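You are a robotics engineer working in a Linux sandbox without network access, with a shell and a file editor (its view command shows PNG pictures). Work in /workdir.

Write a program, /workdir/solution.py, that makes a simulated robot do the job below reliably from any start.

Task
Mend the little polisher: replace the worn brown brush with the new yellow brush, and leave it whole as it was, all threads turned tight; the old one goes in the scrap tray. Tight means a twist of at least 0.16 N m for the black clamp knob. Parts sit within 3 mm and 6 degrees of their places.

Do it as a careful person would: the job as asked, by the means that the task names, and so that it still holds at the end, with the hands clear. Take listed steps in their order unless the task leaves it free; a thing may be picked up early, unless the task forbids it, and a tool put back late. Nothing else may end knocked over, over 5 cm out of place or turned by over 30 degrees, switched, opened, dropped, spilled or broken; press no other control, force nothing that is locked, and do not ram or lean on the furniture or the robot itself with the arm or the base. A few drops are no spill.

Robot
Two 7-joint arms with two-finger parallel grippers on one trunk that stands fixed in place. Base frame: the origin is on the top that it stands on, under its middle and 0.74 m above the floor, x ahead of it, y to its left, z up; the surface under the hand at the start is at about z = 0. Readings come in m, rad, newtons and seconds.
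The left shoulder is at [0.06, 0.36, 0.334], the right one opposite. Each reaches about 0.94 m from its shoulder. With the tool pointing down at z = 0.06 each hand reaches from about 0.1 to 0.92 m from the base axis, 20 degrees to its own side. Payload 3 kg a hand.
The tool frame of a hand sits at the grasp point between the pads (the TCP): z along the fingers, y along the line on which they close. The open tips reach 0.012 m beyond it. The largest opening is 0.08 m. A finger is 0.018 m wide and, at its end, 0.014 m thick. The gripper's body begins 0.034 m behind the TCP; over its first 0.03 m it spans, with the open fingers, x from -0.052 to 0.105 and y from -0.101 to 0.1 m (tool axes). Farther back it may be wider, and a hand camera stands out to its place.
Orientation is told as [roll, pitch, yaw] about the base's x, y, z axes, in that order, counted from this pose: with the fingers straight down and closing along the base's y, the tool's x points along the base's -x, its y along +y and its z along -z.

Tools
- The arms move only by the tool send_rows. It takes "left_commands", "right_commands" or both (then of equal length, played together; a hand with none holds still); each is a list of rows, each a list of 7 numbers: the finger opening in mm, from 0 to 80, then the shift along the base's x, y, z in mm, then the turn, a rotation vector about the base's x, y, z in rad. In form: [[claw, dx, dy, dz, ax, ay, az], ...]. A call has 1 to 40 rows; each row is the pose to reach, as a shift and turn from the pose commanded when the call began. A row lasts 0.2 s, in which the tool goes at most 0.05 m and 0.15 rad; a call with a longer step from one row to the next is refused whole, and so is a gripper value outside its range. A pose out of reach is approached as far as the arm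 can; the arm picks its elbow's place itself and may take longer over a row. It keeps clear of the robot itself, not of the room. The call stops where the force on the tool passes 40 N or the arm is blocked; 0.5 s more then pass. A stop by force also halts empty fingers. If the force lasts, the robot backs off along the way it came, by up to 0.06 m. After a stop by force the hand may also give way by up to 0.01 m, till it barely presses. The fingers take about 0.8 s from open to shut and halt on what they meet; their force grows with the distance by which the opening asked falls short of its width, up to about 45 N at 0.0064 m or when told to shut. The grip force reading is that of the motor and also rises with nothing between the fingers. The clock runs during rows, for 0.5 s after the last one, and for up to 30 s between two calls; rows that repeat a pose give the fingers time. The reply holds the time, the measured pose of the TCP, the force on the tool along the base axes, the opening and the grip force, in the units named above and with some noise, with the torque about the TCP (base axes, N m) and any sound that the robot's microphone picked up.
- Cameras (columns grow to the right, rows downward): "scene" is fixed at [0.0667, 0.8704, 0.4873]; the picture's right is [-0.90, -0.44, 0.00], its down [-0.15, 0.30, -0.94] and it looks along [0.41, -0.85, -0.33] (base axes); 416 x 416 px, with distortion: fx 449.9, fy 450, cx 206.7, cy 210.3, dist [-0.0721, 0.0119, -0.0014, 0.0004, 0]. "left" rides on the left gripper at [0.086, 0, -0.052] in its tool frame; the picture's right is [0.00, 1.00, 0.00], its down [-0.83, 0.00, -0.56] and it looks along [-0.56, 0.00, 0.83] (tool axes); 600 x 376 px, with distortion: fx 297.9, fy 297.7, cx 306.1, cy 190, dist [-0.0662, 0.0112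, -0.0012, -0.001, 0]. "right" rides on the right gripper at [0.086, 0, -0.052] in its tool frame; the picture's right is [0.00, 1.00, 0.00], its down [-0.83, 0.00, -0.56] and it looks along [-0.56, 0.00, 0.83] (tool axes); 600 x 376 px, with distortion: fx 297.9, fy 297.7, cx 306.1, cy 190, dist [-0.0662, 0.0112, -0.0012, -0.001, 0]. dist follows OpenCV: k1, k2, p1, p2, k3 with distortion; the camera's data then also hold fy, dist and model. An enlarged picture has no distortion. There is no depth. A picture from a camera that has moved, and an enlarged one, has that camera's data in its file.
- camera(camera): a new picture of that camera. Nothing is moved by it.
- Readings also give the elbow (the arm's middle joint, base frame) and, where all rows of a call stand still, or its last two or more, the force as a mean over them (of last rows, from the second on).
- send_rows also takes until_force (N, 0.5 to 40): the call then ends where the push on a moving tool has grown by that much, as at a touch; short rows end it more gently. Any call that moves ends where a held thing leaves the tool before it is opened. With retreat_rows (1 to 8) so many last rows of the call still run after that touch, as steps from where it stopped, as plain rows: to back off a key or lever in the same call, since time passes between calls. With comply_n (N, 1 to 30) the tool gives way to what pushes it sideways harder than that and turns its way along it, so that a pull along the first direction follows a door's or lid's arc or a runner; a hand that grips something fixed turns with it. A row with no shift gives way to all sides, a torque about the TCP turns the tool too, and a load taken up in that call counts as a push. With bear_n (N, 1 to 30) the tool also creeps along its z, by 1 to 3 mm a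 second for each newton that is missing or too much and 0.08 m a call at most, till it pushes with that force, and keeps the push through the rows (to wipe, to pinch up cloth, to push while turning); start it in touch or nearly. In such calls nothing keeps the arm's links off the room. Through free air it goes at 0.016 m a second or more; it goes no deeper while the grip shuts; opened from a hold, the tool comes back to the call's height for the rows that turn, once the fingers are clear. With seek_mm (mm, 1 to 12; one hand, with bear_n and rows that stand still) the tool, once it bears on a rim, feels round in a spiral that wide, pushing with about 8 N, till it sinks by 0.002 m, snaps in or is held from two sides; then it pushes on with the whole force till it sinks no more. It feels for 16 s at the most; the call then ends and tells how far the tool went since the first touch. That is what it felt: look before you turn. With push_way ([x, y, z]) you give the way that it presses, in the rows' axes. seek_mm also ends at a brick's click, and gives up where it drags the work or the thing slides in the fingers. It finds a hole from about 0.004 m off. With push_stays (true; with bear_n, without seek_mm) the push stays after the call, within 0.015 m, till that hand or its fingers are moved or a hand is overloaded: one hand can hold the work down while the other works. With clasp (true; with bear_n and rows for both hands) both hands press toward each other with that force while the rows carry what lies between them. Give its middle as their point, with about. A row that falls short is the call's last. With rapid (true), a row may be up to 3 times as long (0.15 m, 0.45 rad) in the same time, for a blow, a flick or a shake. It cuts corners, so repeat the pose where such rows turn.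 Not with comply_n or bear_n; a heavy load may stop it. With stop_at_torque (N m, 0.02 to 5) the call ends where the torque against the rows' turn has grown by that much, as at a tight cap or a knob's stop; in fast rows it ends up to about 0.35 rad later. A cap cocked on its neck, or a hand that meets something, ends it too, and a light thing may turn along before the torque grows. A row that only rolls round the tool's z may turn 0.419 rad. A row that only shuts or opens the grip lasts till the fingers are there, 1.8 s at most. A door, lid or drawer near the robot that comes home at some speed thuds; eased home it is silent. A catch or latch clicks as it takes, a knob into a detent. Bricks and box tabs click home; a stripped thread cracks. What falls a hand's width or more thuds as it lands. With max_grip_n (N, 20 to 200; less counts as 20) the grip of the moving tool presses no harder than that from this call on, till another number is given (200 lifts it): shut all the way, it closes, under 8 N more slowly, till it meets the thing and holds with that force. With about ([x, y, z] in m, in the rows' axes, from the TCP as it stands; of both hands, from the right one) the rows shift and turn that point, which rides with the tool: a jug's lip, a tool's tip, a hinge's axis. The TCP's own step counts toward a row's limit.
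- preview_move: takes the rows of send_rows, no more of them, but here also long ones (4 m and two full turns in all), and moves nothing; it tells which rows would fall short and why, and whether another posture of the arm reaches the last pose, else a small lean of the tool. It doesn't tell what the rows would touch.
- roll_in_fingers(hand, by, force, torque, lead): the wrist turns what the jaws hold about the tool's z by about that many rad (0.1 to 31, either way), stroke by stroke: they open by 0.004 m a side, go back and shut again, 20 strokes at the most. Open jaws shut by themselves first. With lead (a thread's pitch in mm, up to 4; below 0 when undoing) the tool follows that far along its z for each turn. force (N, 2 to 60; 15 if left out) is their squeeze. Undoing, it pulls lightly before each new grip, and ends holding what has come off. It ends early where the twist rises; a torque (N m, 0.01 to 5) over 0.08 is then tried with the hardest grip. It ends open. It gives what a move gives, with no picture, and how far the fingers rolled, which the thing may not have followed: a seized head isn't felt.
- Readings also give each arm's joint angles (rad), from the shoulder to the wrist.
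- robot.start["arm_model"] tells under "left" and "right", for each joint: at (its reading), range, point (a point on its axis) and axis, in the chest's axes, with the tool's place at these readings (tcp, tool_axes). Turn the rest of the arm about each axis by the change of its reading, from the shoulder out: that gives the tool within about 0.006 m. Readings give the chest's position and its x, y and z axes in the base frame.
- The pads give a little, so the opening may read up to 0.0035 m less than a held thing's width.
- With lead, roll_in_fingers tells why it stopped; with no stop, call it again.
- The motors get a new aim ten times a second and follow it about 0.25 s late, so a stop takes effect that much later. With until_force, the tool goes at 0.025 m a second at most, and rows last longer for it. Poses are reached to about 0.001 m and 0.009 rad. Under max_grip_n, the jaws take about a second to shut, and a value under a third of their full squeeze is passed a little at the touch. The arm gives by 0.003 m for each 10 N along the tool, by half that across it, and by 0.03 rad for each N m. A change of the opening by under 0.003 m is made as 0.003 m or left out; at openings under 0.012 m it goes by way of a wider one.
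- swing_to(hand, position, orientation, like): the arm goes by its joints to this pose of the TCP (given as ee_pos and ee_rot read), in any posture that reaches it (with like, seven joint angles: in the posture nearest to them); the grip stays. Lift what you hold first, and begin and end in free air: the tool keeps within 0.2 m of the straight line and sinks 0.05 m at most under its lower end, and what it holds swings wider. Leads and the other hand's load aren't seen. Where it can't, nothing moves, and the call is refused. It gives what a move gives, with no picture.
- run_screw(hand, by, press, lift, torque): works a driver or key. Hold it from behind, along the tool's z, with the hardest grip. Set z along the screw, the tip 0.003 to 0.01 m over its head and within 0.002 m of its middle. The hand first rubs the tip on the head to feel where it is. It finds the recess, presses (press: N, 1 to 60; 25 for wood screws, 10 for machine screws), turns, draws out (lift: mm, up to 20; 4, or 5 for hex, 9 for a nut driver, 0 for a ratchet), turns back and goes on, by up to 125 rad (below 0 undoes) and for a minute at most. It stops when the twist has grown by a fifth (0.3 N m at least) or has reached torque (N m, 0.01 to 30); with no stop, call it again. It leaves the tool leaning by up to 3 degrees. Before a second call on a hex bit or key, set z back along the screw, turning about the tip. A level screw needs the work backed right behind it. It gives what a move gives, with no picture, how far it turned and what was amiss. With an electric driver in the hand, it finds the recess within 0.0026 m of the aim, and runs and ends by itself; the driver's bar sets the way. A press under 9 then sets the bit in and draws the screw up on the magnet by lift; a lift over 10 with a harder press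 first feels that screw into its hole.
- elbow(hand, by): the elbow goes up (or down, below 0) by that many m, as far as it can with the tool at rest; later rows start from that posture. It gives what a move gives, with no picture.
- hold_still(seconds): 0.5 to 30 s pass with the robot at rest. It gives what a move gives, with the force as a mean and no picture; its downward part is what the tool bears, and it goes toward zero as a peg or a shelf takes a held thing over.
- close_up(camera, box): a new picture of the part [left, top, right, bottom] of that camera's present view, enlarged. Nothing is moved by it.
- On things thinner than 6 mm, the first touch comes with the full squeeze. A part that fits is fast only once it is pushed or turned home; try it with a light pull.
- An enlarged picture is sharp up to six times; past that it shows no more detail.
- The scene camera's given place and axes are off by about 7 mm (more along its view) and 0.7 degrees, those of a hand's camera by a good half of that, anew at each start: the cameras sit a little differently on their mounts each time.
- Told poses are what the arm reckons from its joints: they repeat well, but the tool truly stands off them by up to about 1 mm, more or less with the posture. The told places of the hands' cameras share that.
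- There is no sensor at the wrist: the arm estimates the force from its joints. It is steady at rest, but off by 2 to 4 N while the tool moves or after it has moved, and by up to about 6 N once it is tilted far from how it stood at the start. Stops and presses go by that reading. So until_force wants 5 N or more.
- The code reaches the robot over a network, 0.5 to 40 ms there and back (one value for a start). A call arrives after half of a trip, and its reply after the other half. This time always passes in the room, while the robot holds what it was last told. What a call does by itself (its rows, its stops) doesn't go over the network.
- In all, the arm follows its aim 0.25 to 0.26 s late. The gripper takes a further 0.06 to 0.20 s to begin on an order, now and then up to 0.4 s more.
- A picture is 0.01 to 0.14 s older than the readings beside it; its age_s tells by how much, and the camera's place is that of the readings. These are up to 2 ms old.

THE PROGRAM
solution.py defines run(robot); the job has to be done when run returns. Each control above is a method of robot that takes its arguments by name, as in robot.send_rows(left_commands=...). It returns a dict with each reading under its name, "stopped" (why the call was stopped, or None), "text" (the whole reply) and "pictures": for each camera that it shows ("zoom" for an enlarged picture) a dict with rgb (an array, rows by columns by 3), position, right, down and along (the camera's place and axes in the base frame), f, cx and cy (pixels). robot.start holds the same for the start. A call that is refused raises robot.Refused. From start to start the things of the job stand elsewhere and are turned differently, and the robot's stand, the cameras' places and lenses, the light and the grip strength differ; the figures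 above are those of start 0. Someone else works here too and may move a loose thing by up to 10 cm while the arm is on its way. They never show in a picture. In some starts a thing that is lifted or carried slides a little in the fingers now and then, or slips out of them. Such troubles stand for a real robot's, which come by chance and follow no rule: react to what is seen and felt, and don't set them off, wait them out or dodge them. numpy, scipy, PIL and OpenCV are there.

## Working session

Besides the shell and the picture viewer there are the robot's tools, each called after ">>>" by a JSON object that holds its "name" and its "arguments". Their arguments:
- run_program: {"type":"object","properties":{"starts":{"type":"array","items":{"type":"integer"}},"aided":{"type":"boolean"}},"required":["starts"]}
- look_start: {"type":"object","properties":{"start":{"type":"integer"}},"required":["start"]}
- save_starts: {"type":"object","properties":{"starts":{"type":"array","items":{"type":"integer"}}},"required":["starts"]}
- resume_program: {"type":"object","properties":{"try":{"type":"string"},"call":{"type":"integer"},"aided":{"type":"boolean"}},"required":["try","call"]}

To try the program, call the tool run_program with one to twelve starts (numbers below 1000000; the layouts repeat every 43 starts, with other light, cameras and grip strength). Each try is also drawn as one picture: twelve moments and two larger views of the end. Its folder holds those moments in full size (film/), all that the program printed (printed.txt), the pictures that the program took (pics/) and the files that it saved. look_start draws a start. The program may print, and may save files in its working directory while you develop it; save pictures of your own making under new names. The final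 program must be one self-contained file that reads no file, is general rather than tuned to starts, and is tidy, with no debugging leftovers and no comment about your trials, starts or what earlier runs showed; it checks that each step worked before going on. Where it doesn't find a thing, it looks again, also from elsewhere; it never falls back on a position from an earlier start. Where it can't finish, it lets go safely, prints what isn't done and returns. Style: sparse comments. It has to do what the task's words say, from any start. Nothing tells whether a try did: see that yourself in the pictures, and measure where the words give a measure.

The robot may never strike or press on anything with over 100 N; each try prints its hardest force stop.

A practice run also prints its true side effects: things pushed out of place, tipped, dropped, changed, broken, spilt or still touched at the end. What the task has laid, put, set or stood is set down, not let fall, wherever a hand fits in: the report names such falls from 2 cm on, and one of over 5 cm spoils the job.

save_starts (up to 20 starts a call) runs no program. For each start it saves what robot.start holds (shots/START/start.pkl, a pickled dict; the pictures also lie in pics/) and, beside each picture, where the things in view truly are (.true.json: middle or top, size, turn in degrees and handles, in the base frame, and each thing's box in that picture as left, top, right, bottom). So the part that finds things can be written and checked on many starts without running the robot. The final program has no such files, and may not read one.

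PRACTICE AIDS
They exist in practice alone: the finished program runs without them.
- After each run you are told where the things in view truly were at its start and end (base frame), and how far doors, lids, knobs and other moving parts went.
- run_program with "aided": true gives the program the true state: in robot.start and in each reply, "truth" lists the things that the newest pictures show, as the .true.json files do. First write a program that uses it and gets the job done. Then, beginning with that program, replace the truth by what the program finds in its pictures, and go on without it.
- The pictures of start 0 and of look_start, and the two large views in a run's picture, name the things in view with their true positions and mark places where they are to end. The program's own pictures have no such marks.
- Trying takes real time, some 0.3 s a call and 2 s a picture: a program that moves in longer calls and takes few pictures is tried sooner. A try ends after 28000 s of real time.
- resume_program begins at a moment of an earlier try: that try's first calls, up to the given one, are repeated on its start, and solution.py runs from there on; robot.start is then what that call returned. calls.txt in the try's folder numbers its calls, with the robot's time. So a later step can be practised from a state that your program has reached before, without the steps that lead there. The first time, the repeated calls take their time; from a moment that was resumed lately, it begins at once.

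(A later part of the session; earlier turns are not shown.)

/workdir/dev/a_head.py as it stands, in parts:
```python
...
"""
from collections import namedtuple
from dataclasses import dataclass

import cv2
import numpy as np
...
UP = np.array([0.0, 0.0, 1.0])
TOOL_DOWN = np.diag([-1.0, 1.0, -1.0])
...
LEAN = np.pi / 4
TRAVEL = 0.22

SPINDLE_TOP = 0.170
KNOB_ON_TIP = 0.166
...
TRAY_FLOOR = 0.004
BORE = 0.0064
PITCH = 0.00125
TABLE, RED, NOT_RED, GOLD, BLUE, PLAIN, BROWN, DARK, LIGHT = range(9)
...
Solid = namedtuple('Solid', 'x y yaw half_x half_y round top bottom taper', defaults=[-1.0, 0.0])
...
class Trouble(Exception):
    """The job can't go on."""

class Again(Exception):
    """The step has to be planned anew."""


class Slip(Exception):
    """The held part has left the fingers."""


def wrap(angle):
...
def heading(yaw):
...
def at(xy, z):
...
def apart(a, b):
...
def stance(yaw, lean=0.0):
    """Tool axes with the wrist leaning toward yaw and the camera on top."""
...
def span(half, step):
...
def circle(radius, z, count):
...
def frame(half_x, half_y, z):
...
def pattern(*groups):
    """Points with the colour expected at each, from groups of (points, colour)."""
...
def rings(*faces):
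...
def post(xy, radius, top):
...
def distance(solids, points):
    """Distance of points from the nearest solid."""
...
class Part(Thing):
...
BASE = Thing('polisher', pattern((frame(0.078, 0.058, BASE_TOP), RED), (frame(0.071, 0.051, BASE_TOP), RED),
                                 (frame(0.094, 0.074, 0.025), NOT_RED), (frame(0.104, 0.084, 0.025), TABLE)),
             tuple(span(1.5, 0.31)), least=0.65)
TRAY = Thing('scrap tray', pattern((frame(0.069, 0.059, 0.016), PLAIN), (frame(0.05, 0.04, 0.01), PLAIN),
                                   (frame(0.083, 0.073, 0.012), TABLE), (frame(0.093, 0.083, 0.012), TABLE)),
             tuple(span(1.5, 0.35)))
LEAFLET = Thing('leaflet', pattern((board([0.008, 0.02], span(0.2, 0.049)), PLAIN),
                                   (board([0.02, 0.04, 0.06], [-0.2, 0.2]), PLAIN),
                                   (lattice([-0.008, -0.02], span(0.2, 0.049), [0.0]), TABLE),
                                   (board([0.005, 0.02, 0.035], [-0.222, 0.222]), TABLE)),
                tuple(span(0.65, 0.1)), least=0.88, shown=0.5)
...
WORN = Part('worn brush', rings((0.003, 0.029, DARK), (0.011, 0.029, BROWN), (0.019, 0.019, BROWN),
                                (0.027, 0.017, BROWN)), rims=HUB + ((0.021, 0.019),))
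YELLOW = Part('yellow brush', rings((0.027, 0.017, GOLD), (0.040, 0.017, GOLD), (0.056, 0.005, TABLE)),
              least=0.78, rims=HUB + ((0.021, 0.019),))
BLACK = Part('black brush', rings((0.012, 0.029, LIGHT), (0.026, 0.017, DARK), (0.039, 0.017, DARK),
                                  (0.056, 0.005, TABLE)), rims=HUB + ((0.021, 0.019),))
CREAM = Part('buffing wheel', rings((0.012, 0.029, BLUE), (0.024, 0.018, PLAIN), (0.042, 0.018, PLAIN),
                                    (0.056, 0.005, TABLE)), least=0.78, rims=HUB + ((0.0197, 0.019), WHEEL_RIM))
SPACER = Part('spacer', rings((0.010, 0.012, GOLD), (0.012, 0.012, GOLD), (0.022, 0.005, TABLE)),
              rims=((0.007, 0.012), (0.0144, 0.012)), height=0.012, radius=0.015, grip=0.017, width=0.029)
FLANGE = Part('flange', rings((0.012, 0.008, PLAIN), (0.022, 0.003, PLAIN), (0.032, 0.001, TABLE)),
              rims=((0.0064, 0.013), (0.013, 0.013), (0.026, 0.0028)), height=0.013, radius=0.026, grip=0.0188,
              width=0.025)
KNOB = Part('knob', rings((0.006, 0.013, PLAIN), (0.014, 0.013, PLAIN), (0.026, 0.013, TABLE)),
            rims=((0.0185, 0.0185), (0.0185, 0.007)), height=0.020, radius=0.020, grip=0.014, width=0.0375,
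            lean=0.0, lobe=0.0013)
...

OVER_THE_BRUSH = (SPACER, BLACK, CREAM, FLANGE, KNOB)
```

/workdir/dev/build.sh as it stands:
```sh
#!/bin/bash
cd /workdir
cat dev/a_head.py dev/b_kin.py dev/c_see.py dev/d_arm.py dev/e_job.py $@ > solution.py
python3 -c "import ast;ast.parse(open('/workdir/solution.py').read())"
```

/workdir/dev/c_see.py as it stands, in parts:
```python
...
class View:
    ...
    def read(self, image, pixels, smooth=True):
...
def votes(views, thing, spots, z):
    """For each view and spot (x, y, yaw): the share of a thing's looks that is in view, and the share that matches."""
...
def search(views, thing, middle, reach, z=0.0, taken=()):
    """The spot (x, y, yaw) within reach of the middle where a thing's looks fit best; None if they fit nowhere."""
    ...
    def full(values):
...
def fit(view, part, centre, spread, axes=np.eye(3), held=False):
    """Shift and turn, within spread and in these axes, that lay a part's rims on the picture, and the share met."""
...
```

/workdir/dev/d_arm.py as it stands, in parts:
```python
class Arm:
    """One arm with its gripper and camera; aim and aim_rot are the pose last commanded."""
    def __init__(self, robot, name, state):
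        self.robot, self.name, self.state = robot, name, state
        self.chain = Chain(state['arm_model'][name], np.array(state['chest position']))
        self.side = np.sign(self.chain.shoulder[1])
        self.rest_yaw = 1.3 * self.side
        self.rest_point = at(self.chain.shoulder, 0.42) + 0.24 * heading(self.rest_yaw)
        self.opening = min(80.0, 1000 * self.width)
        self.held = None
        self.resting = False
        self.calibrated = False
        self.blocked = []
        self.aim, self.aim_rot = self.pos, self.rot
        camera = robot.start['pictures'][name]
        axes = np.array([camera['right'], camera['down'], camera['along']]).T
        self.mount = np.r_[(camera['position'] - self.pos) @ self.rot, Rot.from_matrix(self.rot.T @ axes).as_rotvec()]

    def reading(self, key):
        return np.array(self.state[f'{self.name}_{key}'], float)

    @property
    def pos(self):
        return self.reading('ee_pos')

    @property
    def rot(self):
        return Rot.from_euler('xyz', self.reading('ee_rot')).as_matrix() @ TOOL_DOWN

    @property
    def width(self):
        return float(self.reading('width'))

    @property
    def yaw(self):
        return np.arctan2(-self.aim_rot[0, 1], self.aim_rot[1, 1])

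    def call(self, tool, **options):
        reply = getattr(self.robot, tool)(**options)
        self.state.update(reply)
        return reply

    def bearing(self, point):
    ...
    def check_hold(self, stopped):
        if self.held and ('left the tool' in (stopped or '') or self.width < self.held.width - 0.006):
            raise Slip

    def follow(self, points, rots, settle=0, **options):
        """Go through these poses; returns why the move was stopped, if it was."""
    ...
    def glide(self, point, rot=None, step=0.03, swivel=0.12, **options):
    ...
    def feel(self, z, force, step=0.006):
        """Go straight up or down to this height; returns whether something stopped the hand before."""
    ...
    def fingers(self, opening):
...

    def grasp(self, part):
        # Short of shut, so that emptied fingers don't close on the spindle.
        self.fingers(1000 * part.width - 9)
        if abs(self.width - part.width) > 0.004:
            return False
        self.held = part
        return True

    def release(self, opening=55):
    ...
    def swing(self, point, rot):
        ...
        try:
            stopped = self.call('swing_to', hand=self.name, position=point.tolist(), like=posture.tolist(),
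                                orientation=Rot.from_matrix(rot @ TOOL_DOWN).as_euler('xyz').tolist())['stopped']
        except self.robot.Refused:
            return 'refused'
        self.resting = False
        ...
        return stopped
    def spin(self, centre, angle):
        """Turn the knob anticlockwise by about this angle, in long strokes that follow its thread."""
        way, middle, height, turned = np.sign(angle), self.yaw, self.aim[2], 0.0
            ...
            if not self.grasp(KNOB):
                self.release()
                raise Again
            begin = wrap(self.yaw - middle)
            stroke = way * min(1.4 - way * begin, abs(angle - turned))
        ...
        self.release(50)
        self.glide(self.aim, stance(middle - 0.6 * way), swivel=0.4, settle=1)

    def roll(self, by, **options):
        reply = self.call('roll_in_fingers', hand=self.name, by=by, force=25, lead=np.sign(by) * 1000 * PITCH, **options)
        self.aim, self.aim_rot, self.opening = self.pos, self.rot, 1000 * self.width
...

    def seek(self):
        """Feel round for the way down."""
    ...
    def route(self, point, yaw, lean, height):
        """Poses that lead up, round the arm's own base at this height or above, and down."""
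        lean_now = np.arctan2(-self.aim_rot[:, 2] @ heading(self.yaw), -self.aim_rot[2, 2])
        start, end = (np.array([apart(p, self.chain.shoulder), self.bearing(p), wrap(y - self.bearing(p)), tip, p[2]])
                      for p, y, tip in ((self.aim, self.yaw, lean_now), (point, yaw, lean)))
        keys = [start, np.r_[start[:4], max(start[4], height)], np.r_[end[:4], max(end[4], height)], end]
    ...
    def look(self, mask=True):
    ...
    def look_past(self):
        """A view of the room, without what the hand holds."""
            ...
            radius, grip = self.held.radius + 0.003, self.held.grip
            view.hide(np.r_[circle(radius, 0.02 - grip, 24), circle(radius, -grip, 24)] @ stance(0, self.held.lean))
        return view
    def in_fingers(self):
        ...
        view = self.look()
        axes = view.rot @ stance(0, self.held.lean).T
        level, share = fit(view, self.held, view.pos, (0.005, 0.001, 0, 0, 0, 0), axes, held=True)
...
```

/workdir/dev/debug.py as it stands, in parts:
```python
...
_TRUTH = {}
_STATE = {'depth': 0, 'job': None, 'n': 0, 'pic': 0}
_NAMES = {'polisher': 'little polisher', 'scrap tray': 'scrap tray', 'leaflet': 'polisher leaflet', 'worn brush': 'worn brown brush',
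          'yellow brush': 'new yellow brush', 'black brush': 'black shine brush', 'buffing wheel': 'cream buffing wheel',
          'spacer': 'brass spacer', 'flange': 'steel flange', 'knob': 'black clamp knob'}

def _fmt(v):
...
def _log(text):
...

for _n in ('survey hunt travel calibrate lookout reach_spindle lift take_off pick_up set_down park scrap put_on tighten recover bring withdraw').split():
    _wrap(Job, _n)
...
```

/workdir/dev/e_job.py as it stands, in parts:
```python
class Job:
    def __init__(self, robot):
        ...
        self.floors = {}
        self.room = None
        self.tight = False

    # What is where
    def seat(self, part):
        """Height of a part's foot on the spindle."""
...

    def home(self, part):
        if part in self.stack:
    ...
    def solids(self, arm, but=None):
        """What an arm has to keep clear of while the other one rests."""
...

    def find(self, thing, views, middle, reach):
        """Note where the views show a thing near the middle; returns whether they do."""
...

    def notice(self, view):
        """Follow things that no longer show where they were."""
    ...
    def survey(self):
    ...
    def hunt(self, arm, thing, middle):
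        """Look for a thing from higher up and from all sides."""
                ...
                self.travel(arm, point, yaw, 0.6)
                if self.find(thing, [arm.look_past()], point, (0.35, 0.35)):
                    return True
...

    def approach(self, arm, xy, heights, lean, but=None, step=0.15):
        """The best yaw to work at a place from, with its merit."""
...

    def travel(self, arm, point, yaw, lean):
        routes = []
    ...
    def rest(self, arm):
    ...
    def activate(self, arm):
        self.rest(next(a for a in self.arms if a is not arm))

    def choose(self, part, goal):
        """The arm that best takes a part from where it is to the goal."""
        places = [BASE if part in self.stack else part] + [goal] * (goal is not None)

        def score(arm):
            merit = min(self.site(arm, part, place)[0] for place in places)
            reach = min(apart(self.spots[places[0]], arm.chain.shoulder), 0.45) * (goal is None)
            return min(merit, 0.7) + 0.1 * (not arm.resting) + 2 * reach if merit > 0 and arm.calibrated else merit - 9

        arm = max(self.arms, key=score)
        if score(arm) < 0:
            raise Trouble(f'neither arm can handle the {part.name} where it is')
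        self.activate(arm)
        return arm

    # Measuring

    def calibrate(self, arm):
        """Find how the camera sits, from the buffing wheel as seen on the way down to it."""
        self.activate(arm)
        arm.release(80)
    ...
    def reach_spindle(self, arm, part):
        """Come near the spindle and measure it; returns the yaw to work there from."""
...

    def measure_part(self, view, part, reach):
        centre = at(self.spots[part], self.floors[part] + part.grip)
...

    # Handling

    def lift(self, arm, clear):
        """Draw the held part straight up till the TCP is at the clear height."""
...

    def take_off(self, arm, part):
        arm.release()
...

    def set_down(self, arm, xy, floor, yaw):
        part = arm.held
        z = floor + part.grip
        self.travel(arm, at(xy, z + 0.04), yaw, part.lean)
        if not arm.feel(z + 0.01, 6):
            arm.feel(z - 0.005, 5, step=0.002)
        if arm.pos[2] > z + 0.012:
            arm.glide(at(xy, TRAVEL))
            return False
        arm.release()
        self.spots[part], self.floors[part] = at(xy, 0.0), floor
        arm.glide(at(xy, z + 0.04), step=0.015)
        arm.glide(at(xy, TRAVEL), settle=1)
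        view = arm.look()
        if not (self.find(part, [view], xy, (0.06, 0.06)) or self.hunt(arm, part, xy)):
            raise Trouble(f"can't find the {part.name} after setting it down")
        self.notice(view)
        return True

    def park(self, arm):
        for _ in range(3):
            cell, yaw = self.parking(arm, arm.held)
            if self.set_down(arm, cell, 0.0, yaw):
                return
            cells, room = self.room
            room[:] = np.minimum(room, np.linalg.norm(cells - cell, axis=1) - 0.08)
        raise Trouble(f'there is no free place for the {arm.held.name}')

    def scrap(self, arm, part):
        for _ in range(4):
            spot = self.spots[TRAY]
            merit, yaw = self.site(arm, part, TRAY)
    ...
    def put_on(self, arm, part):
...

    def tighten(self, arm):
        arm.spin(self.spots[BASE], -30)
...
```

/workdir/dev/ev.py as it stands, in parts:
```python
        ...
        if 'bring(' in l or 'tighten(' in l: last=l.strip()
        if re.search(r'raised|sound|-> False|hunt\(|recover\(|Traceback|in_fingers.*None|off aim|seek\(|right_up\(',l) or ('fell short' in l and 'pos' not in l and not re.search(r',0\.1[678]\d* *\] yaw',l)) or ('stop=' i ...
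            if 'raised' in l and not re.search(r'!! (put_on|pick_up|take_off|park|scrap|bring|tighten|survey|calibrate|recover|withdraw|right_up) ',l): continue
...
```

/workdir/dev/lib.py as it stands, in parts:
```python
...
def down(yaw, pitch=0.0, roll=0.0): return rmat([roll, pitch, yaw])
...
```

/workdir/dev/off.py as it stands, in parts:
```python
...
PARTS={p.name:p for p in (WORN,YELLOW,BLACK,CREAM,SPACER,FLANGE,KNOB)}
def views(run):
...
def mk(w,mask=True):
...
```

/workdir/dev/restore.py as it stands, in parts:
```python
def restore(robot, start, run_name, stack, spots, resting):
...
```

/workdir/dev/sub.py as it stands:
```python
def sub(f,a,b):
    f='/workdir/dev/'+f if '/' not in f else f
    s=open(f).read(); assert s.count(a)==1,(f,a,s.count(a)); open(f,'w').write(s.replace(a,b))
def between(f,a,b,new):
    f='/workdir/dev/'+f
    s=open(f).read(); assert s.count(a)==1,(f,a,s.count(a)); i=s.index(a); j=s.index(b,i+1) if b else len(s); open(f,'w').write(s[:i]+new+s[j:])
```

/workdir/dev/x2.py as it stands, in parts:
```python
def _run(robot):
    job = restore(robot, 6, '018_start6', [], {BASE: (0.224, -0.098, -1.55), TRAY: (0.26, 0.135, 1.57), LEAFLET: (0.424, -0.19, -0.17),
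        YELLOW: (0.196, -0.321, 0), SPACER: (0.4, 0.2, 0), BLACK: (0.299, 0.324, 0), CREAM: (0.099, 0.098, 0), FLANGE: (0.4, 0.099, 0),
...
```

View /tmp/m.png

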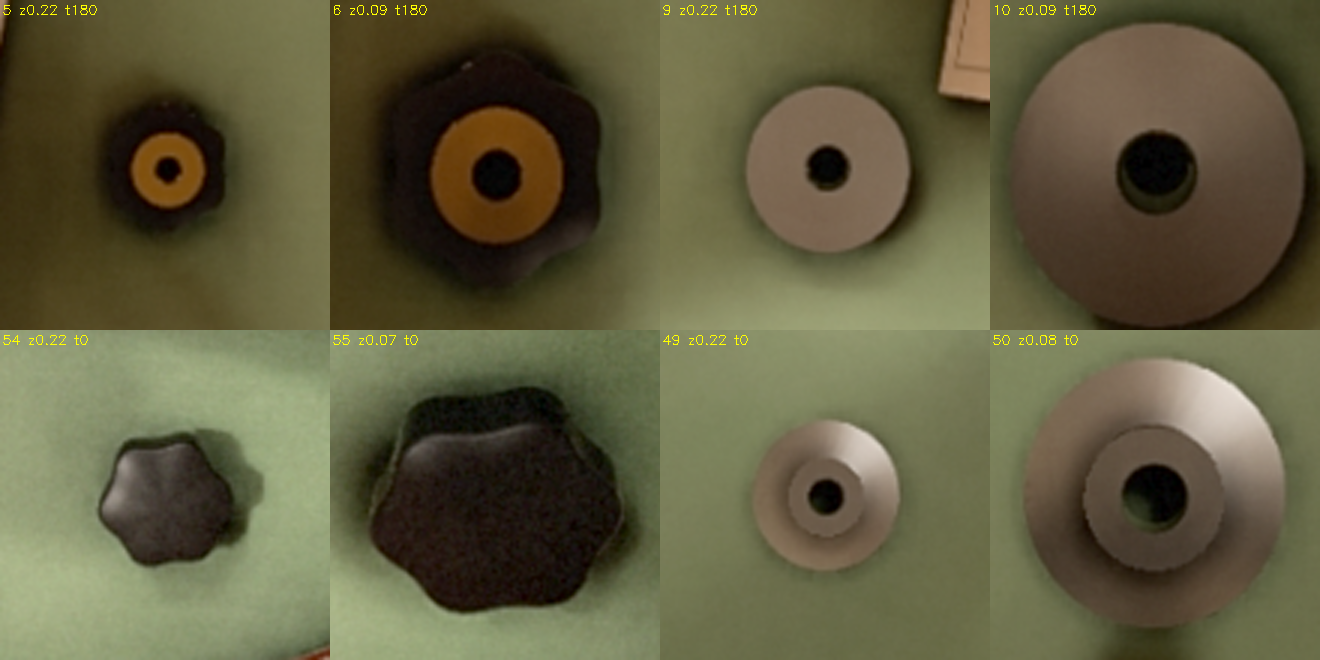

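```bash
cd /workdir && cat > /tmp/t7.py <<'E'
exec(open('/workdir/dev/off.py').read())
N={'worn brush':'worn brown brush','yellow brush':'new yellow brush','black brush':'black shine brush','buffing wheel':'cream buffing wheel','spacer':'brass spacer','flange':'steel flange','knob':'black clamp knob'}
order=[WORN,SPACER,BLACK,CREAM,FLANGE,KNOB]; seats=np.r_[0.046,0.046+np.cumsum([p.height for p in order[:-1]])]; seats[-1]+=0.001
import re
for run in ('016_start20','018_start37','018_start42','018_start6','016_start3','015_start9'):
    V=views(run); L=open(f'runs/{run}/log.txt').read()
    out=[]; cur=None
    for l in L.split('\n'):
        m=re.search(r'take_off\((\w+),([a-z ]+)\)',l)
        if m: cur=PARTS[m.group(2)]
        m=re.search(r'measure_spindle\(view(\d+)\) -> True spot=\[([^\]]*)\]',l)
        if m and cur:
            w=V[int(m.group(1))]; v=mk(w); s=np.array(eval('['+m.group(2)+']'))+[0.003,-0.002,0]; k=order.index(cur)
            def sh(j,dz=0): 
                p=order[j]; return fit(v,p,at(s,seats[j]+dz+p.grip),(0.007,0.007,0,0,0,0.53*(p is KNOB)))[1]
            out.append(f'{cur.name[:6]} {sh(k):.2f}'+(f'/{sh(k,0.007):.2f}' if k==5 else f' (abs {sh(k+1):.2f}'+(f'/{sh(5,0.007):.2f})' if k==4 else ')')))
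            cur=None
    print(run,' | '.join(out))
E
python3 /tmp/t7.py
cat > /tmp/t8.py <<'E'
exec(open('/workdir/dev/off.py').read())
def on_edge(radius,half,colour):
    hoop=circle(0.75*radius,0,12)[:,::-1]+radius*UP
    return pattern((hoop,colour),(frame(half+0.011,radius+0.007,radius)[::1],TABLE))
E_=Part('spacer',on_edge(0.015,0.006,GOLD),tuple(span(1.5,0.3)))
V=views('015_start9')
for n in range(37,48):
    w=V[n]; v=mk(w); t=time.time()
    s=search([v],E_,w['pos'],(0.35,0.35)); t=time.time()-t
    c=np.array([[0.538,-0.335,y] for y in span(1.5,0.3)]); se,ri=votes([v],E_,c,0)
    print(n,None if s is None else (1000*(s[:2]-[0.538,-0.335]),np.degrees(s[2]).round()),round(t,1),ri[0].round(2))
print(V[39]['truth']['brass spacer'])
E
python3 /tmp/t8.py
```

```text
016_start20 knob 0.73/0.41 | flange 0.79 (abs 0.22/0.30) | buffin 0.67 (abs 0.46) | black  0.69 (abs 0.26) | spacer 0.60 (abs 0.36) | worn b 0.56 (abs 0.45)
018_start37 knob 0.81/0.44 | flange 0.77 (abs 0.46/0.43) | buffin 0.67 (abs 0.37) | black  0.65 (abs 0.24) | spacer 0.62 (abs 0.43) | worn b 0.51 (abs 0.48)
018_start42 knob 0.73/0.45 | flange 0.81 (abs 0.31/0.30) | buffin 0.64 (abs 0.39) | black  0.66 (abs 0.25) | spacer 0.59 (abs 0.33) | worn b 0.53 (abs 0.48)
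018_start6 knob 0.85/0.42 | flange 0.79 (abs 0.30/0.36) | buffin 0.64 (abs 0.40) | black  0.65 (abs 0.27) | spacer 0.55 (abs 0.30) | worn b 0.55 (abs 0.31)
016_start3 knob 0.69/0.39 | flange 0.78 (abs 0.43/0.35) | buffin 0.65 (abs 0.38) | buffin 0.67 (abs 0.44) | black  0.64 (abs 0.32) | spacer 0.59 (abs 0.35) | worn b 0.55 (abs 0.50) | worn b 0.56 (abs 0.53)
015_start9 knob 0.50/0.32 | flange 0.78 (abs 0.32/0.37) | buffin 0.69 (abs 0.40) | black  0.64 (abs 0.28) | spacer 0.48 (abs 0.31) | worn b 0.46 (abs 0.39)
37 (array([ 0.43, -0.35]), np.float64(-97.0)) 0.9 [1.   0.97 0.88 0.78 0.81 0.84 0.88 0.88 1.   1.   1.  ]
38 (array([ 0.17, -4.57]), np.float64(-96.0)) 0.7 [0.91 0.88 0.91 0.91 0.84 0.91 0.94 0.91 0.84 0.88 0.91]
39 (array([-0.12, -0.97]), np.float64(-96.0)) 0.7 [0.94 0.84 0.75 0.72 0.75 0.78 0.75 0.75 0.88 0.94 0.94]
40 (array([ 1.37, -0.75]), np.float64(80.0)) 0.7 [0.81 0.72 0.66 0.69 0.69 0.69 0.69 0.72 0.78 0.81 0.88]
41 (array([ 0.42, -3.39]), np.float64(-98.0)) 0.7 [0.88 0.88 0.84 0.81 0.84 0.81 0.81 0.84 0.88 0.88 0.91]
42 (array([ 0.14, -0.75]), np.float64(88.0)) 0.7 [1.   0.88 0.84 0.78 0.84 0.88 0.91 0.88 0.88 0.97 0.97]
43 (array([-3.4 , -2.28]), np.float64(69.0)) 0.8 [0.81 0.72 0.69 0.69 0.69 0.69 0.75 0.81 0.81 0.84 0.88]
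44 (array([-3.02,  0.38]), np.float64(76.0)) 0.6 [0.84 0.75 0.75 0.72 0.72 0.72 0.72 0.72 0.72 0.88 0.84]
45 (array([ 1.47, -2.15]), np.float64(-99.0)) 0.5 [0.88 0.84 0.78 0.69 0.72 0.78 0.81 0.88 0.84 0.88 0.94]
46 (array([-0.77, -3.74]), np.float64(-98.0)) 0.5 [0.88 0.78 0.69 0.66 0.75 0.72 0.75 0.75 0.81 0.88 0.91]
47 None 0.5 [0.88 0.88 0.84 0.88 0.88 0.91 0.91 0.91 0.91 0.88 0.84]
{'name': 'brass spacer', 'centre': [0.538, -0.335, 0.014], 'size': [0.03, 0.03, 0.012], 'yaw': -10.0, 'tilt': 90, 'foot_top_z': [-0.006, 0.033]}
```

```bash
cd /workdir && mkdir -p dev/bak1 && cp dev/[a-e]_*.py dev/bak1/ && cat > /tmp/ed.py <<'E'
exec(open('/workdir/dev/sub.py').read())
sub('a_head.py','from collections import namedtuple\nfrom dataclasses import dataclass\n','from collections import namedtuple\nfrom contextlib import suppress\nfrom dataclasses import dataclass, replace\n')
sub('a_head.py','class Again(Exception):','class Again(Trouble):')
sub('a_head.py','''class Slip(Exception):
    """The held part has left the fingers."""''','''class Slip(Trouble):
    """The part has left the fingers of the arm that is given with this."""''')
sub('a_head.py','TRAVEL = 0.22\n','TRAVEL = 0.22\nMEETING = np.array([0.36, 0.0, 0.36])\n')
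sub('a_head.py','''OVER_THE_BRUSH = (SPACER, BLACK, CREAM, FLANGE, KNOB)
''','''OVER_THE_BRUSH = (SPACER, BLACK, CREAM, FLANGE, KNOB)


def on_edge(part, colour):
    hoop = circle(0.75 * part.radius, 0, 12)[:, ::-1] + part.radius * UP
    around = frame(part.height / 2 + 0.011, part.radius + 0.007, part.radius)
    return replace(part, looks=pattern((hoop, colour), (around, TABLE)), yaws=tuple(span(1.5, 0.3)), rims=(),
                   grip=part.radius)


# How else a part may lie after a fall: upside down, or on its edge with its axis along the yaw.
TUMBLED = {
    SPACER: (on_edge(SPACER, GOLD),),
    FLANGE: (replace(FLANGE, rims=((BORE, 0.013), (0.026, 0.013)), grip=0.0145, width=0.05),),
    KNOB: (replace(KNOB, looks=rings((0.0075, 0.02, GOLD), (0.015, 0.013, PLAIN), (0.026, 0.007, TABLE)),
                   rims=((0.004, 0.02), (0.0105, 0.02)), lobe=0.0), on_edge(KNOB, PLAIN)),
}
''')
sub('d_arm.py','''        self.held = None
        self.resting = False
        self.calibrated''','''        self.held = None
        self.level = 0.0  # the lean at which the held part is level
        self.resting = False
        self.calibrated''')
sub('d_arm.py','''    def call(self, tool, **options):
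        reply = getattr(self.robot, tool)(**options)
''','''    @property
    def lean(self):
        return np.arctan2(-self.aim_rot[:, 2] @ heading(self.yaw), -self.aim_rot[2, 2])

    def call(self, tool, **options):
        try:
            reply = getattr(self.robot, tool)(**options)
        except self.robot.Refused as refusal:
            raise Again(refusal) from None
''')
sub('d_arm.py','''self.width < self.held.width - 0.006):
            raise Slip''','''self.width < self.opening / 1000 + 0.003):
            self.held = None
            raise Slip(self)''')
sub('d_arm.py','''    def grasp(self, part):
        # Short of shut, so that emptied fingers don't close on the spindle.
        self.fingers(1000 * part.width - 9)
        if abs(self.width - part.width) > 0.004:
            return False
        self.held = part
        return True
''','''    def grasp(self, part, width=None):
        """Take hold of a part; opens again and returns False if nothing of its width is there."""
        width = width or part.width
        # Short of shut, so that emptied fingers don't close on the spindle.
        self.fingers(1000 * width - 9)
        if abs(self.width - width) > 0.004:
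            self.release(1000 * width + 25)
            return False
        self.held, self.level = part, self.lean
        return True
''')
sub('d_arm.py','''        except self.robot.Refused:
            return 'refused\'''','''        except Again:
            return 'refused\'''')
sub('d_arm.py','''        """Turn the knob anticlockwise by about this angle, in long strokes that follow its thread."""''','''        """Turn the knob anticlockwise by about this angle, following its thread; returns whether it was there."""''')
sub('d_arm.py','''                self.release()
                raise Again
            begin''','''                return False
            begin''')
sub('d_arm.py','''        self.glide(self.aim, stance(middle - 0.6 * way), swivel=0.4, settle=1)
''','''        self.glide(self.aim, stance(middle - 0.6 * way), swivel=0.4, settle=1)
        return True
''')
sub('d_arm.py','''        lean_now = np.arctan2(-self.aim_rot[:, 2] @ heading(self.yaw), -self.aim_rot[2, 2])
''','')
sub('d_arm.py','(self.aim, self.yaw, lean_now)','(self.aim, self.yaw, self.lean)')
sub('d_arm.py','@ stance(0, self.held.lean))','@ stance(0, self.level))')
sub('d_arm.py','stance(0, self.held.lean).T','stance(0, self.level).T')
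sub('d_arm.py','''    def seek(self):''','''    def descend(self, z, step=0.006):
        """Go down with open fingers; they must not land on anything."""
        if self.feel(z, 8, step) and self.pos[2] > z + 0.002:
            raise Again

    def seek(self):''')

f='e_job.py'
sub(f,'''        self.room = None
''','''        self.room = None
        self.slip = None
''')
sub(f,'''    def home(self, part):''','''    def other(self, arm):
        return next(each for each in self.arms if each is not arm)

    def home(self, part):''')
between(f,'    def find(self','    def notice','''    def find(self, thing, views, middle, reach, fallen=False):
        """Note where the views show a thing near the middle; returns whether they do."""
        parts = [p for p in self.floors if p is not thing] if isinstance(thing, Part) else []
        taken = [post(self.spots[p], p.radius + 0.01, 1) for p in parts]
        for lie in (thing, *TUMBLED.get(thing, ()) * fallen):
            spot = search(views, lie, middle, reach, self.floors.get(thing, 0.0), taken)
            if spot is not None:
                self.spots[thing] = spot
                if isinstance(thing, Part):
                    inside = -distance([Solid(*self.spots[TRAY], 0.072, 0.062, 0, 1)], at(spot, 0))
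                    self.floors[thing] = TRAY_FLOOR if inside > 0.6 * thing.radius else 0.0
                return True
        return False

''')
sub(f,"self.find(thing, [arm.look_past()], point, (0.35, 0.35))","self.find(thing, [arm.look_past()], point, (0.35, 0.35), fallen=True)")
between(f,'    def approach(self','    def travel','''    def approach(self, arm, xy, heights, lean, but=None, yaws=None):
        """The best yaw to work at a place from, with its merit."""
        turns = span(2.4, 0.15) if yaws is None else wrap(yaws - arm.bearing(xy))
        yaws = arm.bearing(xy) + turns
        points = np.tile([at(xy, z) for z in heights], (len(turns), 1))
        rots = stance(np.repeat(yaws, len(heights)), lean)
        merits = arm.merit(points, rots, self.solids(arm, but)).reshape(len(turns), -1).min(1)
        for point, yaw in arm.blocked:
            merits[(np.abs(wrap(yaws - yaw)) < 0.4) & (apart(point, xy) < 0.025)] = -1
        best = (np.tanh(merits) - 0.04 * np.abs(turns)).argmax()
        return merits[best], yaws[best]

    def site(self, arm, part, thing, lean=None):
        """Merit and yaw for handling a part on the spindle, in the tray or where it lies."""
        foot = self.seat(part) if thing is BASE else TRAY_FLOOR if thing is TRAY else self.floors[part]
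        heights = np.linspace(foot + part.grip, TRAVEL, 4)
        return self.approach(arm, self.spots[thing], heights, part.lean if lean is None else lean, but=thing)

    def serves(self, arm, part, goal):
        return arm.calibrated and self.site(arm, part, goal)[0] > 0

    def parking(self, arm, part):
        """A free place for the held part, from where it can be brought to its goal, and the yaw to set it down."""
        fetcher = arm if self.serves(arm, part, TRAY if part is WORN else BASE) else self.other(arm)
        visits = dict.fromkeys([(arm, round(arm.level, 1)), (fetcher, round(part.lean, 1))])
        cells, room = self.room
        room = np.minimum(room, distance(self.solids(arm), cells)) - part.radius
        cost = np.linalg.norm(cells[:, :2] - arm.aim[:2], axis=1) - 3 * np.minimum(room, 0.06)
        places, tried = [], []
        for i in np.argsort(cost):
            if len(places) >= 20 or len(tried) >= 120:
                break
            if room[i] > 0.025 and all(apart(cells[i], other) > 0.03 for other in tried):
                tried.append(cells[i])
                merits, yaws = zip(*(self.approach(each, cells[i], (part.grip, 0.12, TRAVEL), lean, yaws=span(3.1, 0.3))
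                                     for each, lean in visits))
                if min(merits) > 0.1:
                    turn = abs(yaws[0] - arm.bearing(cells[i]))
                    places.append((cost[i] + 0.04 * turn - 0.3 * min(*merits, 0.7), i, yaws[0]))
        if not places:
            raise Trouble(f'there is no free place for the {part.name}')
        _, i, yaw = min(places)
        return cells[i], yaw

''')
sub(f,"        self.rest(next(a for a in self.arms if a is not arm))","        self.rest(self.other(arm))")
between(f,'    def choose(self','    # Measuring','''    def choose(self, part, goal):
        """The arm and lean to take a part with, and the goal; None for it if the part has to be parked on the way."""
        source = BASE if part in self.stack else part

        def score(arm, lean, goal):
            merit = min(self.site(arm, part, place, lean)[0] for place in (source, goal) if place)
            if merit <= 0 or not arm.calibrated and BASE in (source, goal):
                return 0
            reach = 0 if goal else min(apart(self.spots[source], arm.chain.shoulder), 0.45)
            return min(merit, 0.7) + 0.1 * (not arm.resting) + 2 * reach

        for lean, goal in [(part.lean, goal), (part.lean, None)] + [(0.0, None)] * (source is part):
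            scores = [score(arm, lean, goal) for arm in self.arms]
            if max(scores) > 0:
                arm = self.arms[np.argmax(scores)]
                self.activate(arm)
                return arm, lean, goal
        raise Trouble(f'neither arm can reach the {part.name}')

''')
between(f,'    def measure_part(self','    # Handling','''    def measure_part(self, view, part):
        """Note where a close view shows a part; returns how it lies."""
        spot, floor = self.spots[part], self.floors[part]
        best, least = None, 0.42
        for lie in (part, *TUMBLED.get(part, ())):
            if lie.rims:
                params, share = fit(view, lie, at(spot, floor + lie.grip), (0.007, 0.007, 0, 0, 0, 0.53 * (lie.lobe > 0)))
                if share > least:
                    best, least, self.spots[part] = lie, share, at(spot + params[:3], 0.0)
            elif best is None and (seen := search([view], lie, spot, (0.015, 0.015), floor)) is not None:
                best, self.spots[part] = lie, seen
        if best is None:
            raise Again
        return best

''')
between(f,'    def take_off(self','    def set_down','''    def straddle(self, arm, part, yaw, foot):
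        """Bring the open fingers round a part on the spindle."""
        self.travel(arm, at(self.spots[BASE], TRAVEL), yaw, part.lean)
        arm.descend(foot + part.grip, step=0.01)

    def take_off(self, arm, part):
        arm.release()
        self.straddle(arm, part, self.reach_spindle(arm, part), self.seat(part))
        if part is KNOB:
            self.tight = False
            if not arm.spin(self.spots[BASE], 36):
                raise Again
            if not any('come off' in arm.roll(-12)[0] for _ in range(8)):
                raise Trouble("the knob doesn't come off")
        if not arm.grasp(part):
            raise Again
        self.lift(arm, SPINDLE_TOP + part.grip + 0.008)
        self.stack.remove(part)

    def pick_up(self, arm, part, lean):
        """Take a part from the table; returns whether it is held fit to go on to its goal."""
        arm.release()
        spot = self.spots[part]
        self.travel(arm, at(spot, TRAVEL), self.site(arm, part, part, lean)[1], lean)
        view = arm.look()
        if not (self.find(part, [view], spot, (0.13, 0.13), fallen=True) or self.hunt(arm, part, spot)):
            raise Trouble(f"can't find the {part.name}")
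        self.notice(view)
        if apart(spot, self.spots[part]) > 0.015 or apart(spot, arm.aim) > 0.015:
            raise Again
        floor = self.floors[part]
        arm.glide(at(self.spots[part], floor + part.grip + 0.06), settle=2)
        lie = self.measure_part(arm.look(), part)
        spot, z = self.spots[part], floor + lie.grip
        if lie is not part:
            yaws = None if lie.rims else spot[2] + np.array([0, np.pi])
            merit, yaw = self.approach(arm, spot, (z, TRAVEL), 0.0, but=part, yaws=yaws)
            if merit <= 0:
                raise Trouble(f'the {part.name} has tumbled out of reach')
            arm.release(72)
            self.travel(arm, at(spot, z + 0.06), yaw, 0.0)
        arm.glide(at(spot, z + 0.04))
        arm.descend(z)
        if not arm.grasp(part, lie.width):
            raise Again
        del self.spots[part], self.floors[part]
        arm.glide(at(arm.aim, z + 0.03), step=0.008)
        if not lie.rims:
            # Set down at a lean, it tips over on to a face.
            arm.level = LEAN
        elif lie is not part:
            self.hand_over(arm, lie.grip + part.grip - part.height)
        return lie is part

    def hand_over(self, giver, gap):
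        """Turn the held part over: the other hand takes it from the far end, with its TCP this gap away."""
        taker, part = self.other(giver), giver.held
        out, yaw = np.array([0, taker.side, 0]), taker.side * np.pi / 2
        sideways = stance(yaw, np.pi / 2)
        taker.release(62)
        if (giver.follow(*giver.route(MEETING, -yaw, np.pi / 2, MEETING[2]))
                or taker.follow(*taker.route(MEETING + (gap + 0.1) * out, yaw, np.pi / 2, MEETING[2]))
                or taker.glide(taker.aim, Rot.from_rotvec(-np.pi / 2 * UP[[0, 2, 1]]).as_matrix() @ sideways, swivel=0.3)):
            raise Trouble(f"the hands can't meet to turn the {part.name} over")
        taker.glide(MEETING + gap * out, step=0.01, until_force=8)
        if taker.grasp(part):
            taker.level = 0.0
            giver.release(75)
        try:
            giver.glide(MEETING - 0.1 * out)
        finally:
            taker.glide(MEETING + 0.1 * out)
            taker.glide(taker.aim, sideways, swivel=0.3)

''')
between(f,'    def set_down(self','    def scrap','''    def set_down(self, arm, xy, floor, yaw):
        """Returns False, with the part still held, if something is in the way."""
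        part = arm.held
        z = floor + part.grip
        self.travel(arm, at(xy, z + 0.04), yaw, arm.level)
        if not arm.feel(z + 0.01, 6):
            arm.feel(z - 0.005, 5, step=0.002)
        if arm.pos[2] > z + 0.012:
            arm.glide(at(xy, TRAVEL))
            return False
        arm.release(max(55, arm.opening + 25))
        self.spots[part], self.floors[part] = at(xy, 0.0), floor
        arm.glide(at(xy, z + 0.04), step=0.015)
        arm.glide(at(xy, TRAVEL), settle=1)
        view = arm.look()
        if not (self.find(part, [view], xy, (0.06, 0.06), fallen=True) or self.hunt(arm, part, xy)):
            raise Trouble(f"can't find the {part.name} after setting it down")
        self.notice(view)
        return True

    def park(self, arm):
        self.activate(arm)
        for _ in range(3):
            cell, yaw = self.parking(arm, arm.held)
            if self.set_down(arm, cell, 0.0, yaw):
                return
            cells, room = self.room
            room[:] = np.minimum(room, np.linalg.norm(cells - cell, axis=1) - 0.08)
        raise Trouble(f'there is no free place for the {arm.held.name}')

''')
between(f,'    def tighten(self',None,'''    def tighten(self):
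        arm = self.choose(KNOB, BASE)[0]
        arm.release()
        self.straddle(arm, KNOB, self.reach_spindle(arm, KNOB), KNOB_ON_TIP)
        if not arm.spin(self.spots[BASE], -30):
            raise Slip(arm)
        for _ in range(10):
            stopped, rolled = arm.roll(15, torque=0.5)
            if 'twist' in stopped and rolled < 0.8:
                break
        else:
            raise Trouble("the knob doesn't come tight")
        top = self.seat(KNOB) + KNOB.height
        arm.release(60)
        arm.glide(at(self.spots[BASE], top + 0.025))
        arm.fingers(0)
        arm.feel(top + 0.008, 5, step=0.002)
        self.tight = abs(arm.pos[2] - 0.012 - top) < 0.002
        arm.glide(at(arm.aim, TRAVEL))
        if not self.tight:
            self.take_off(arm, KNOB)

    def recover(self, part, arm, lost):
        """Find a part that has slipped: feel for it on the spindle if it was lost there, else look for it."""
        self.activate(arm)
        arm.release()
        arm.feel(max(arm.aim[2], TRAVEL), 12, step=0.02)
        if part in self.stack:
            self.stack.remove(part)
        if apart(lost, self.spots[BASE]) < 0.03:
            self.straddle(arm, part, self.site(arm, part, BASE)[1], KNOB_ON_TIP if part is KNOB else self.seat(part))
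            if arm.grasp(part):
                self.stack.append(part)
            arm.release()
            arm.feel(SPINDLE_TOP + 0.03, 12, step=0.02)
        if not (part in self.stack or self.hunt(arm, part, lost)):
            raise Trouble(f"the {part.name} has slipped and can't be found")

    def carry(self, part, goal):
        arm, lean, goal = self.choose(part, goal)
        if part in self.stack:
            self.take_off(arm, part)
        elif not self.pick_up(arm, part, lean):
            return
        if goal is BASE:
            self.put_on(arm, part)
        elif goal is TRAY:
            self.scrap(arm, part)

    def bring(self, part, goal):
        """Bring a part to the goal: the spindle (BASE), the TRAY, or anywhere on the table (None)."""
        slip = None
        for _ in range(20):
            holders = [arm for arm in self.arms if arm.held]
            try:
                if slip:
                    self.recover(part, *slip)
                    slip = None
                elif holders:
                    self.park(holders[0])
                elif self.home(part) is not goal:
                    self.carry(part, goal)
                elif part is KNOB and goal is BASE and not self.tight:
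                    self.tighten()
                else:
                    return
            except Again:
                continue
            except Slip as event:
                slip = event.args[0], event.args[0].pos
        raise Trouble(f"the {part.name} can't be brought to its place")

    def mend(self):
        self.survey()
        for arm in sorted(self.arms, key=lambda arm: apart(arm.chain.shoulder, self.spots[BASE])):
            self.calibrate(arm)
        for part in reversed(OVER_THE_BRUSH):
            self.bring(part, None)
        self.bring(WORN, TRAY)
        for part in (YELLOW, *OVER_THE_BRUSH):
            self.bring(part, BASE)

    def withdraw(self):
        """Put down what is still held and take the hands clear."""
        for arm in sorted(self.arms, key=lambda arm: arm.resting):
            with suppress(Trouble):
                if arm.held:
                    self.park(arm)
            with suppress(Trouble):
                if arm.held:
                    arm.feel(0.0, 6)
                arm.release(max(55, arm.opening))
            with suppress(Trouble):
                self.rest(arm)

    def undone(self):
        steps = {'put the worn brush in the tray': self.home(WORN) is TRAY,
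                 **{f'fit the {part.name}': part in self.stack and WORN not in self.stack
                    for part in (YELLOW, *OVER_THE_BRUSH)},
                 'tighten the knob': self.tight}
        return [step for step, done in steps.items() if not done]


def run(robot):
    job = Job(robot)
    try:
        job.mend()
        print('The polisher is mended.')
    except Trouble as trouble:
        print(f'Stopped: {trouble}. Not done: {", ".join(job.undone())}.')
    job.withdraw()
''')
sub(f,"        self.slip = None\n","")
sub('debug.py',"scrap put_on tighten recover bring withdraw","scrap put_on tighten recover bring withdraw hand_over straddle")
E
python3 /tmp/ed.py && dev/build.sh dev/debug.py && python3 -m pyflakes solution.py 2>/dev/null | head; awk 'length>120{print FILENAME": "FNR": "length}' dev/[a-e]_*.py
```

```text
dev/c_see.py: 184: 122
dev/d_arm.py: 145: 121
dev/d_arm.py: 168: 122
dev/e_job.py: 99: 131
dev/e_job.py: 290: 122
dev/e_job.py: 373: 123
```

```bash
cd /workdir && cat > /tmp/ed.py <<'E'
exec(open('/workdir/dev/sub.py').read())
sub('d_arm.py',"            raise Again(refusal) from None\n","            return {'stopped': f'refused: {refusal}'}\n")
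between('d_arm.py','''        try:
            stopped = self.call('swing_to\'''','        self.resting = False','''        stopped = self.call('swing_to', hand=self.name, position=point.tolist(), like=posture.tolist(),
                            orientation=Rot.from_matrix(rot @ TOOL_DOWN).as_euler('xyz').tolist())['stopped']
''')
between('d_arm.py','    def roll(self','        self.aim, self.aim_rot, self.opening','''    def roll(self, by, **options):
        lead = np.sign(by) * 1000 * PITCH
        reply = self.call('roll_in_fingers', hand=self.name, by=by, force=25, lead=lead, **options)
''')
sub('d_arm.py',"abs(reply['fingers rolled'])","abs(reply.get('fingers rolled', 0))")
sub('d_arm.py','''            rows = max(np.linalg.norm([out, max(a[0], b[0]) * round_, rise]) / 0.028, np.hypot(round_ + turn, tip) / 0.08)
''','''            length = np.linalg.norm([out, max(a[0], b[0]) * round_, rise])
            rows = max(length / 0.028, np.hypot(round_ + turn, tip) / 0.08)
''')
sub('c_see.py','''    points = np.r_[[0.00974, 0.0489, -0.004] + shares * [0, 0, 0.011], [0.005, 0.0471, -0.00674] - shares * [0.012, 0, 0]]
''','''    points = np.r_[[0.00974, 0.0489, -0.004] + shares * [0, 0, 0.011],
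                   [0.005, 0.0471, -0.00674] - shares * [0.012, 0, 0]]
''')
f='e_job.py'
sub(f,'''        self.room = cells[::5, ::5].reshape(-1, 3), 0.005 * ndimage.distance_transform_edt(np.pad(free, 1))[1:-1:5, 1:-1:5].ravel()
''','''        room = 0.005 * ndimage.distance_transform_edt(np.pad(free, 1))[1:-1, 1:-1]
        self.room = cells[::5, ::5].reshape(-1, 3), room[::5, ::5].ravel()
''')
sub(f,'''                params, share = fit(view, lie, at(spot, floor + lie.grip), (0.007, 0.007, 0, 0, 0, 0.53 * (lie.lobe > 0)))
''','''                spread = (0.007, 0.007, 0, 0, 0, 0.53 if lie.lobe else 0)
                params, share = fit(view, lie, at(spot, floor + lie.grip), spread)
''')
sub(f,"Rot.from_rotvec(-np.pi / 2 * UP[[0, 2, 1]]).as_matrix() @ sideways","sideways @ Rot.from_euler('z', yaw).as_matrix()")
sub(f,'''        try:
            giver.glide(MEETING - 0.1 * out)
        finally:
            taker.glide(MEETING + 0.1 * out)
            taker.glide(taker.aim, sideways, swivel=0.3)
''','''        giver.glide(MEETING - 0.1 * out)
        taker.glide(MEETING + 0.1 * out)
        taker.glide(taker.aim, sideways, swivel=0.3)
''')
sub(f,'''        for point, yaw in arm.blocked:
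''','''        merits[np.abs(turns) > 2.45] = -1
        for point, yaw in arm.blocked:
''')
sub(f,'''        def score(arm, lean, goal):
            merit = min(self.site(arm, part, place, lean)[0] for place in (source, goal) if place)
            if merit <= 0 or not arm.calibrated and BASE in (source, goal):
                return 0
            reach = 0 if goal else min(apart(self.spots[source], arm.chain.shoulder), 0.45)''','''        def score(arm, lean, end):
            merit = min(self.site(arm, part, place, lean)[0] for place in (source, end) if place)
            if merit <= 0 or not arm.calibrated and BASE in (source, end):
                return 0
            reach = 0 if end else min(apart(self.spots[source], arm.chain.shoulder), 0.45)''')
sub(f,'''        for lean, goal in [(part.lean, goal), (part.lean, None)] + [(0.0, None)] * (source is part):
            scores = [score(arm, lean, goal) for arm in self.arms]''','''        for lean, end in [(part.lean, goal), (part.lean, None)] + [(0.0, None)] * (source is part):
            scores = [score(arm, lean, end) for arm in self.arms]''')
sub(f,"return arm, lean, goal","return arm, lean, end")
E
python3 /tmp/ed.py
cat > dev/drop.py <<'E'


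_DROP = {'left': 0, 'rng': np.random.default_rng(SEED)}
_follow3 = Arm.follow


def _follow4(self, points, rots, settle=0, **options):
    high = np.flatnonzero((points[:, 2] > 0.06) & (points[:, 2] < 0.3))
    if self.held and _DROP['left'] > 0 and len(points) > 8 and len(high) > 3 and not options and _DROP.get('armed'):
        _DROP['left'] -= 1
        k = int(_DROP['rng'].choice(high[:-2]))
        name = self.held.name
        if k > 1:
            _follow3(self, points[:k - 1], rots[:k - 1])
        k0 = max(k - 1, 0)
        p, R = points[k0:k + 3], rots[k0:k + 3]
        op = np.full(len(p), self.opening); op[1:] = self.opening + 14
        rows = np.c_[op, 1000 * (p - self.aim), Rot.from_matrix(R @ self.aim_rot.T).as_rotvec()].tolist()
        self.held = None
        self.call('send_rows', **{f'{self.name}_commands': rows})
        self.aim, self.aim_rot, self.opening = self.pos, self.rot, op[-1]
        _log(f'DROP {name} from {_fmt(points[k])}')
        _DROP['armed'] = False
        raise Slip(self)
    return _follow3(self, points, rots, settle, **options)


Arm.follow = _follow4
_pick, _take, _rec = Job.pick_up, Job.take_off, Job.recover


def _pick2(self, arm, part, lean):
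    out = _pick(self, arm, part, lean)
    _DROP['armed'] = out
    return out


def _take2(self, arm, part):
    _take(self, arm, part)
    _DROP['armed'] = True


def _rec2(self, part, arm, lost):
    try:
        _rec(self, part, arm, lost)
    finally:
        t = _TRUTH.get(_NAMES[part.name])
        _log(f'LANDED {part.name} {t["centre"]} tilt {t["tilt"]}')


Job.pick_up, Job.take_off, Job.recover = _pick2, _take2, _rec2
E
cat > dev/x3.py <<'E'


def _run(robot):
    job = restore(robot, 6, '018_start6', [], {BASE: (0.224, -0.098, -1.55), TRAY: (0.26, 0.135, 1.57), LEAFLET: (0.424, -0.19, -0.17),
        YELLOW: (0.226, -0.398, 0), SPACER: (0.4, 0.2, 0), BLACK: (0.299, 0.324, 0), CREAM: (0.099, 0.098, 0), FLANGE: (0.4, 0.099, 0),
        KNOB: (0.374, 0, 0), WORN: (0.259, 0.138, 0)}, ('right',))
    for part, n in ((YELLOW, 1), (SPACER, 3), (BLACK, 2), (CREAM, 2), (FLANGE, 3), (KNOB, 3)):
        _DROP['left'] = n
        try:
            job.bring(part, BASE)
        except Trouble as e:
            print('TROUBLE', e)
            job.withdraw()
    job.withdraw()
E
sed -i 's/LANDED/LANDED/' dev/drop.py; echo "SEED = 1" > /tmp/seed.py
sed -i "s/r'raised|sound/r'DROP|LANDED|hand_over\\\\(|raised|sound/" dev/ev.py
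dev/build.sh dev/debug.py dev/restore.py /tmp/seed.py dev/drop.py dev/x3.py; grep -n "DROP" dev/ev.py; awk 'length>120{print FILENAME": "FNR": "length}' dev/[a-e]_*.py
```

```text
9:        if re.search(r'DROP|LANDED|hand_over\(|raised|sound|-> False|hunt\(|recover\(|Traceback|in_fingers.*None|off aim|seek\(|right_up\(',l) or ('fell short' in l and 'pos' not in l and not re.search(r',0\.1[678]\d* *\] yaw',l)) or ('stop=' in l and 'the force on the tool ch' not in l and 'come off' not in l and 'twist' not in l):
```

>>> {"name": "resume_program", "arguments": {"try": "018_start6", "call": 193, "aided": true}}

```text
start 6: the program ran to its end; ended at 947 s after 404 calls; force stops 0; side effects: sp spacer was dropped, not set down; sp mud was dropped, not set down; sp flange was dropped, not set down; picture: runs/020_start6/film.png
truly, at the start (base frame, m): little polisher middle [0.224, -0.098, 0.085], turned -89.0 degrees; new yellow brush middle [0.196, -0.321, 0.015], turned 80.0 degrees; black shine brush middle [0.224, -0.098, 0.102], turned -89.0 degrees; cream buffing wheel middle [0.224, -0.098, 0.131], turned -89.0 degrees; steel flange middle [0.224, -0.098, 0.152], turned -89.0 degrees; black clamp knob middle [0.224, -0.098, 0.169], turned -89.0 degrees; worn brown brush middle [0.224, -0.098, 0.061], turned -89.0 degrees; scrap tray top [0.26, 0.135, 0.004], turned -90.0 degrees; polisher leaflet middle [0.519, -0.207, 0.133], turned -100.0 degrees
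truly, at the end (base frame, m): little polisher middle [0.224, -0.098, 0.085], turned -89.0 degrees; new yellow brush middle [0.224, -0.098, 0.061], turned -175.0 degrees; black shine brush middle [0.224, -0.099, 0.102], turned -86.0 degrees; cream buffing wheel middle [0.186, 0.053, 0.032], turned -118.0 degrees; steel flange middle [0.224, -0.098, 0.123], turned -161.0 degrees; black clamp knob middle [0.334, -0.128, 0.02], turned -175.0 degrees; worn brown brush middle [0.259, 0.138, 0.019], turned -161.0 degrees; scrap tray top [0.26, 0.135, 0.004], turned -90.0 degrees
TROUBLE the buffing wheel can't be brought to its place
TROUBLE neither arm can reach the knob
calls 404 pics 109 time 947.2 cpu 13
```

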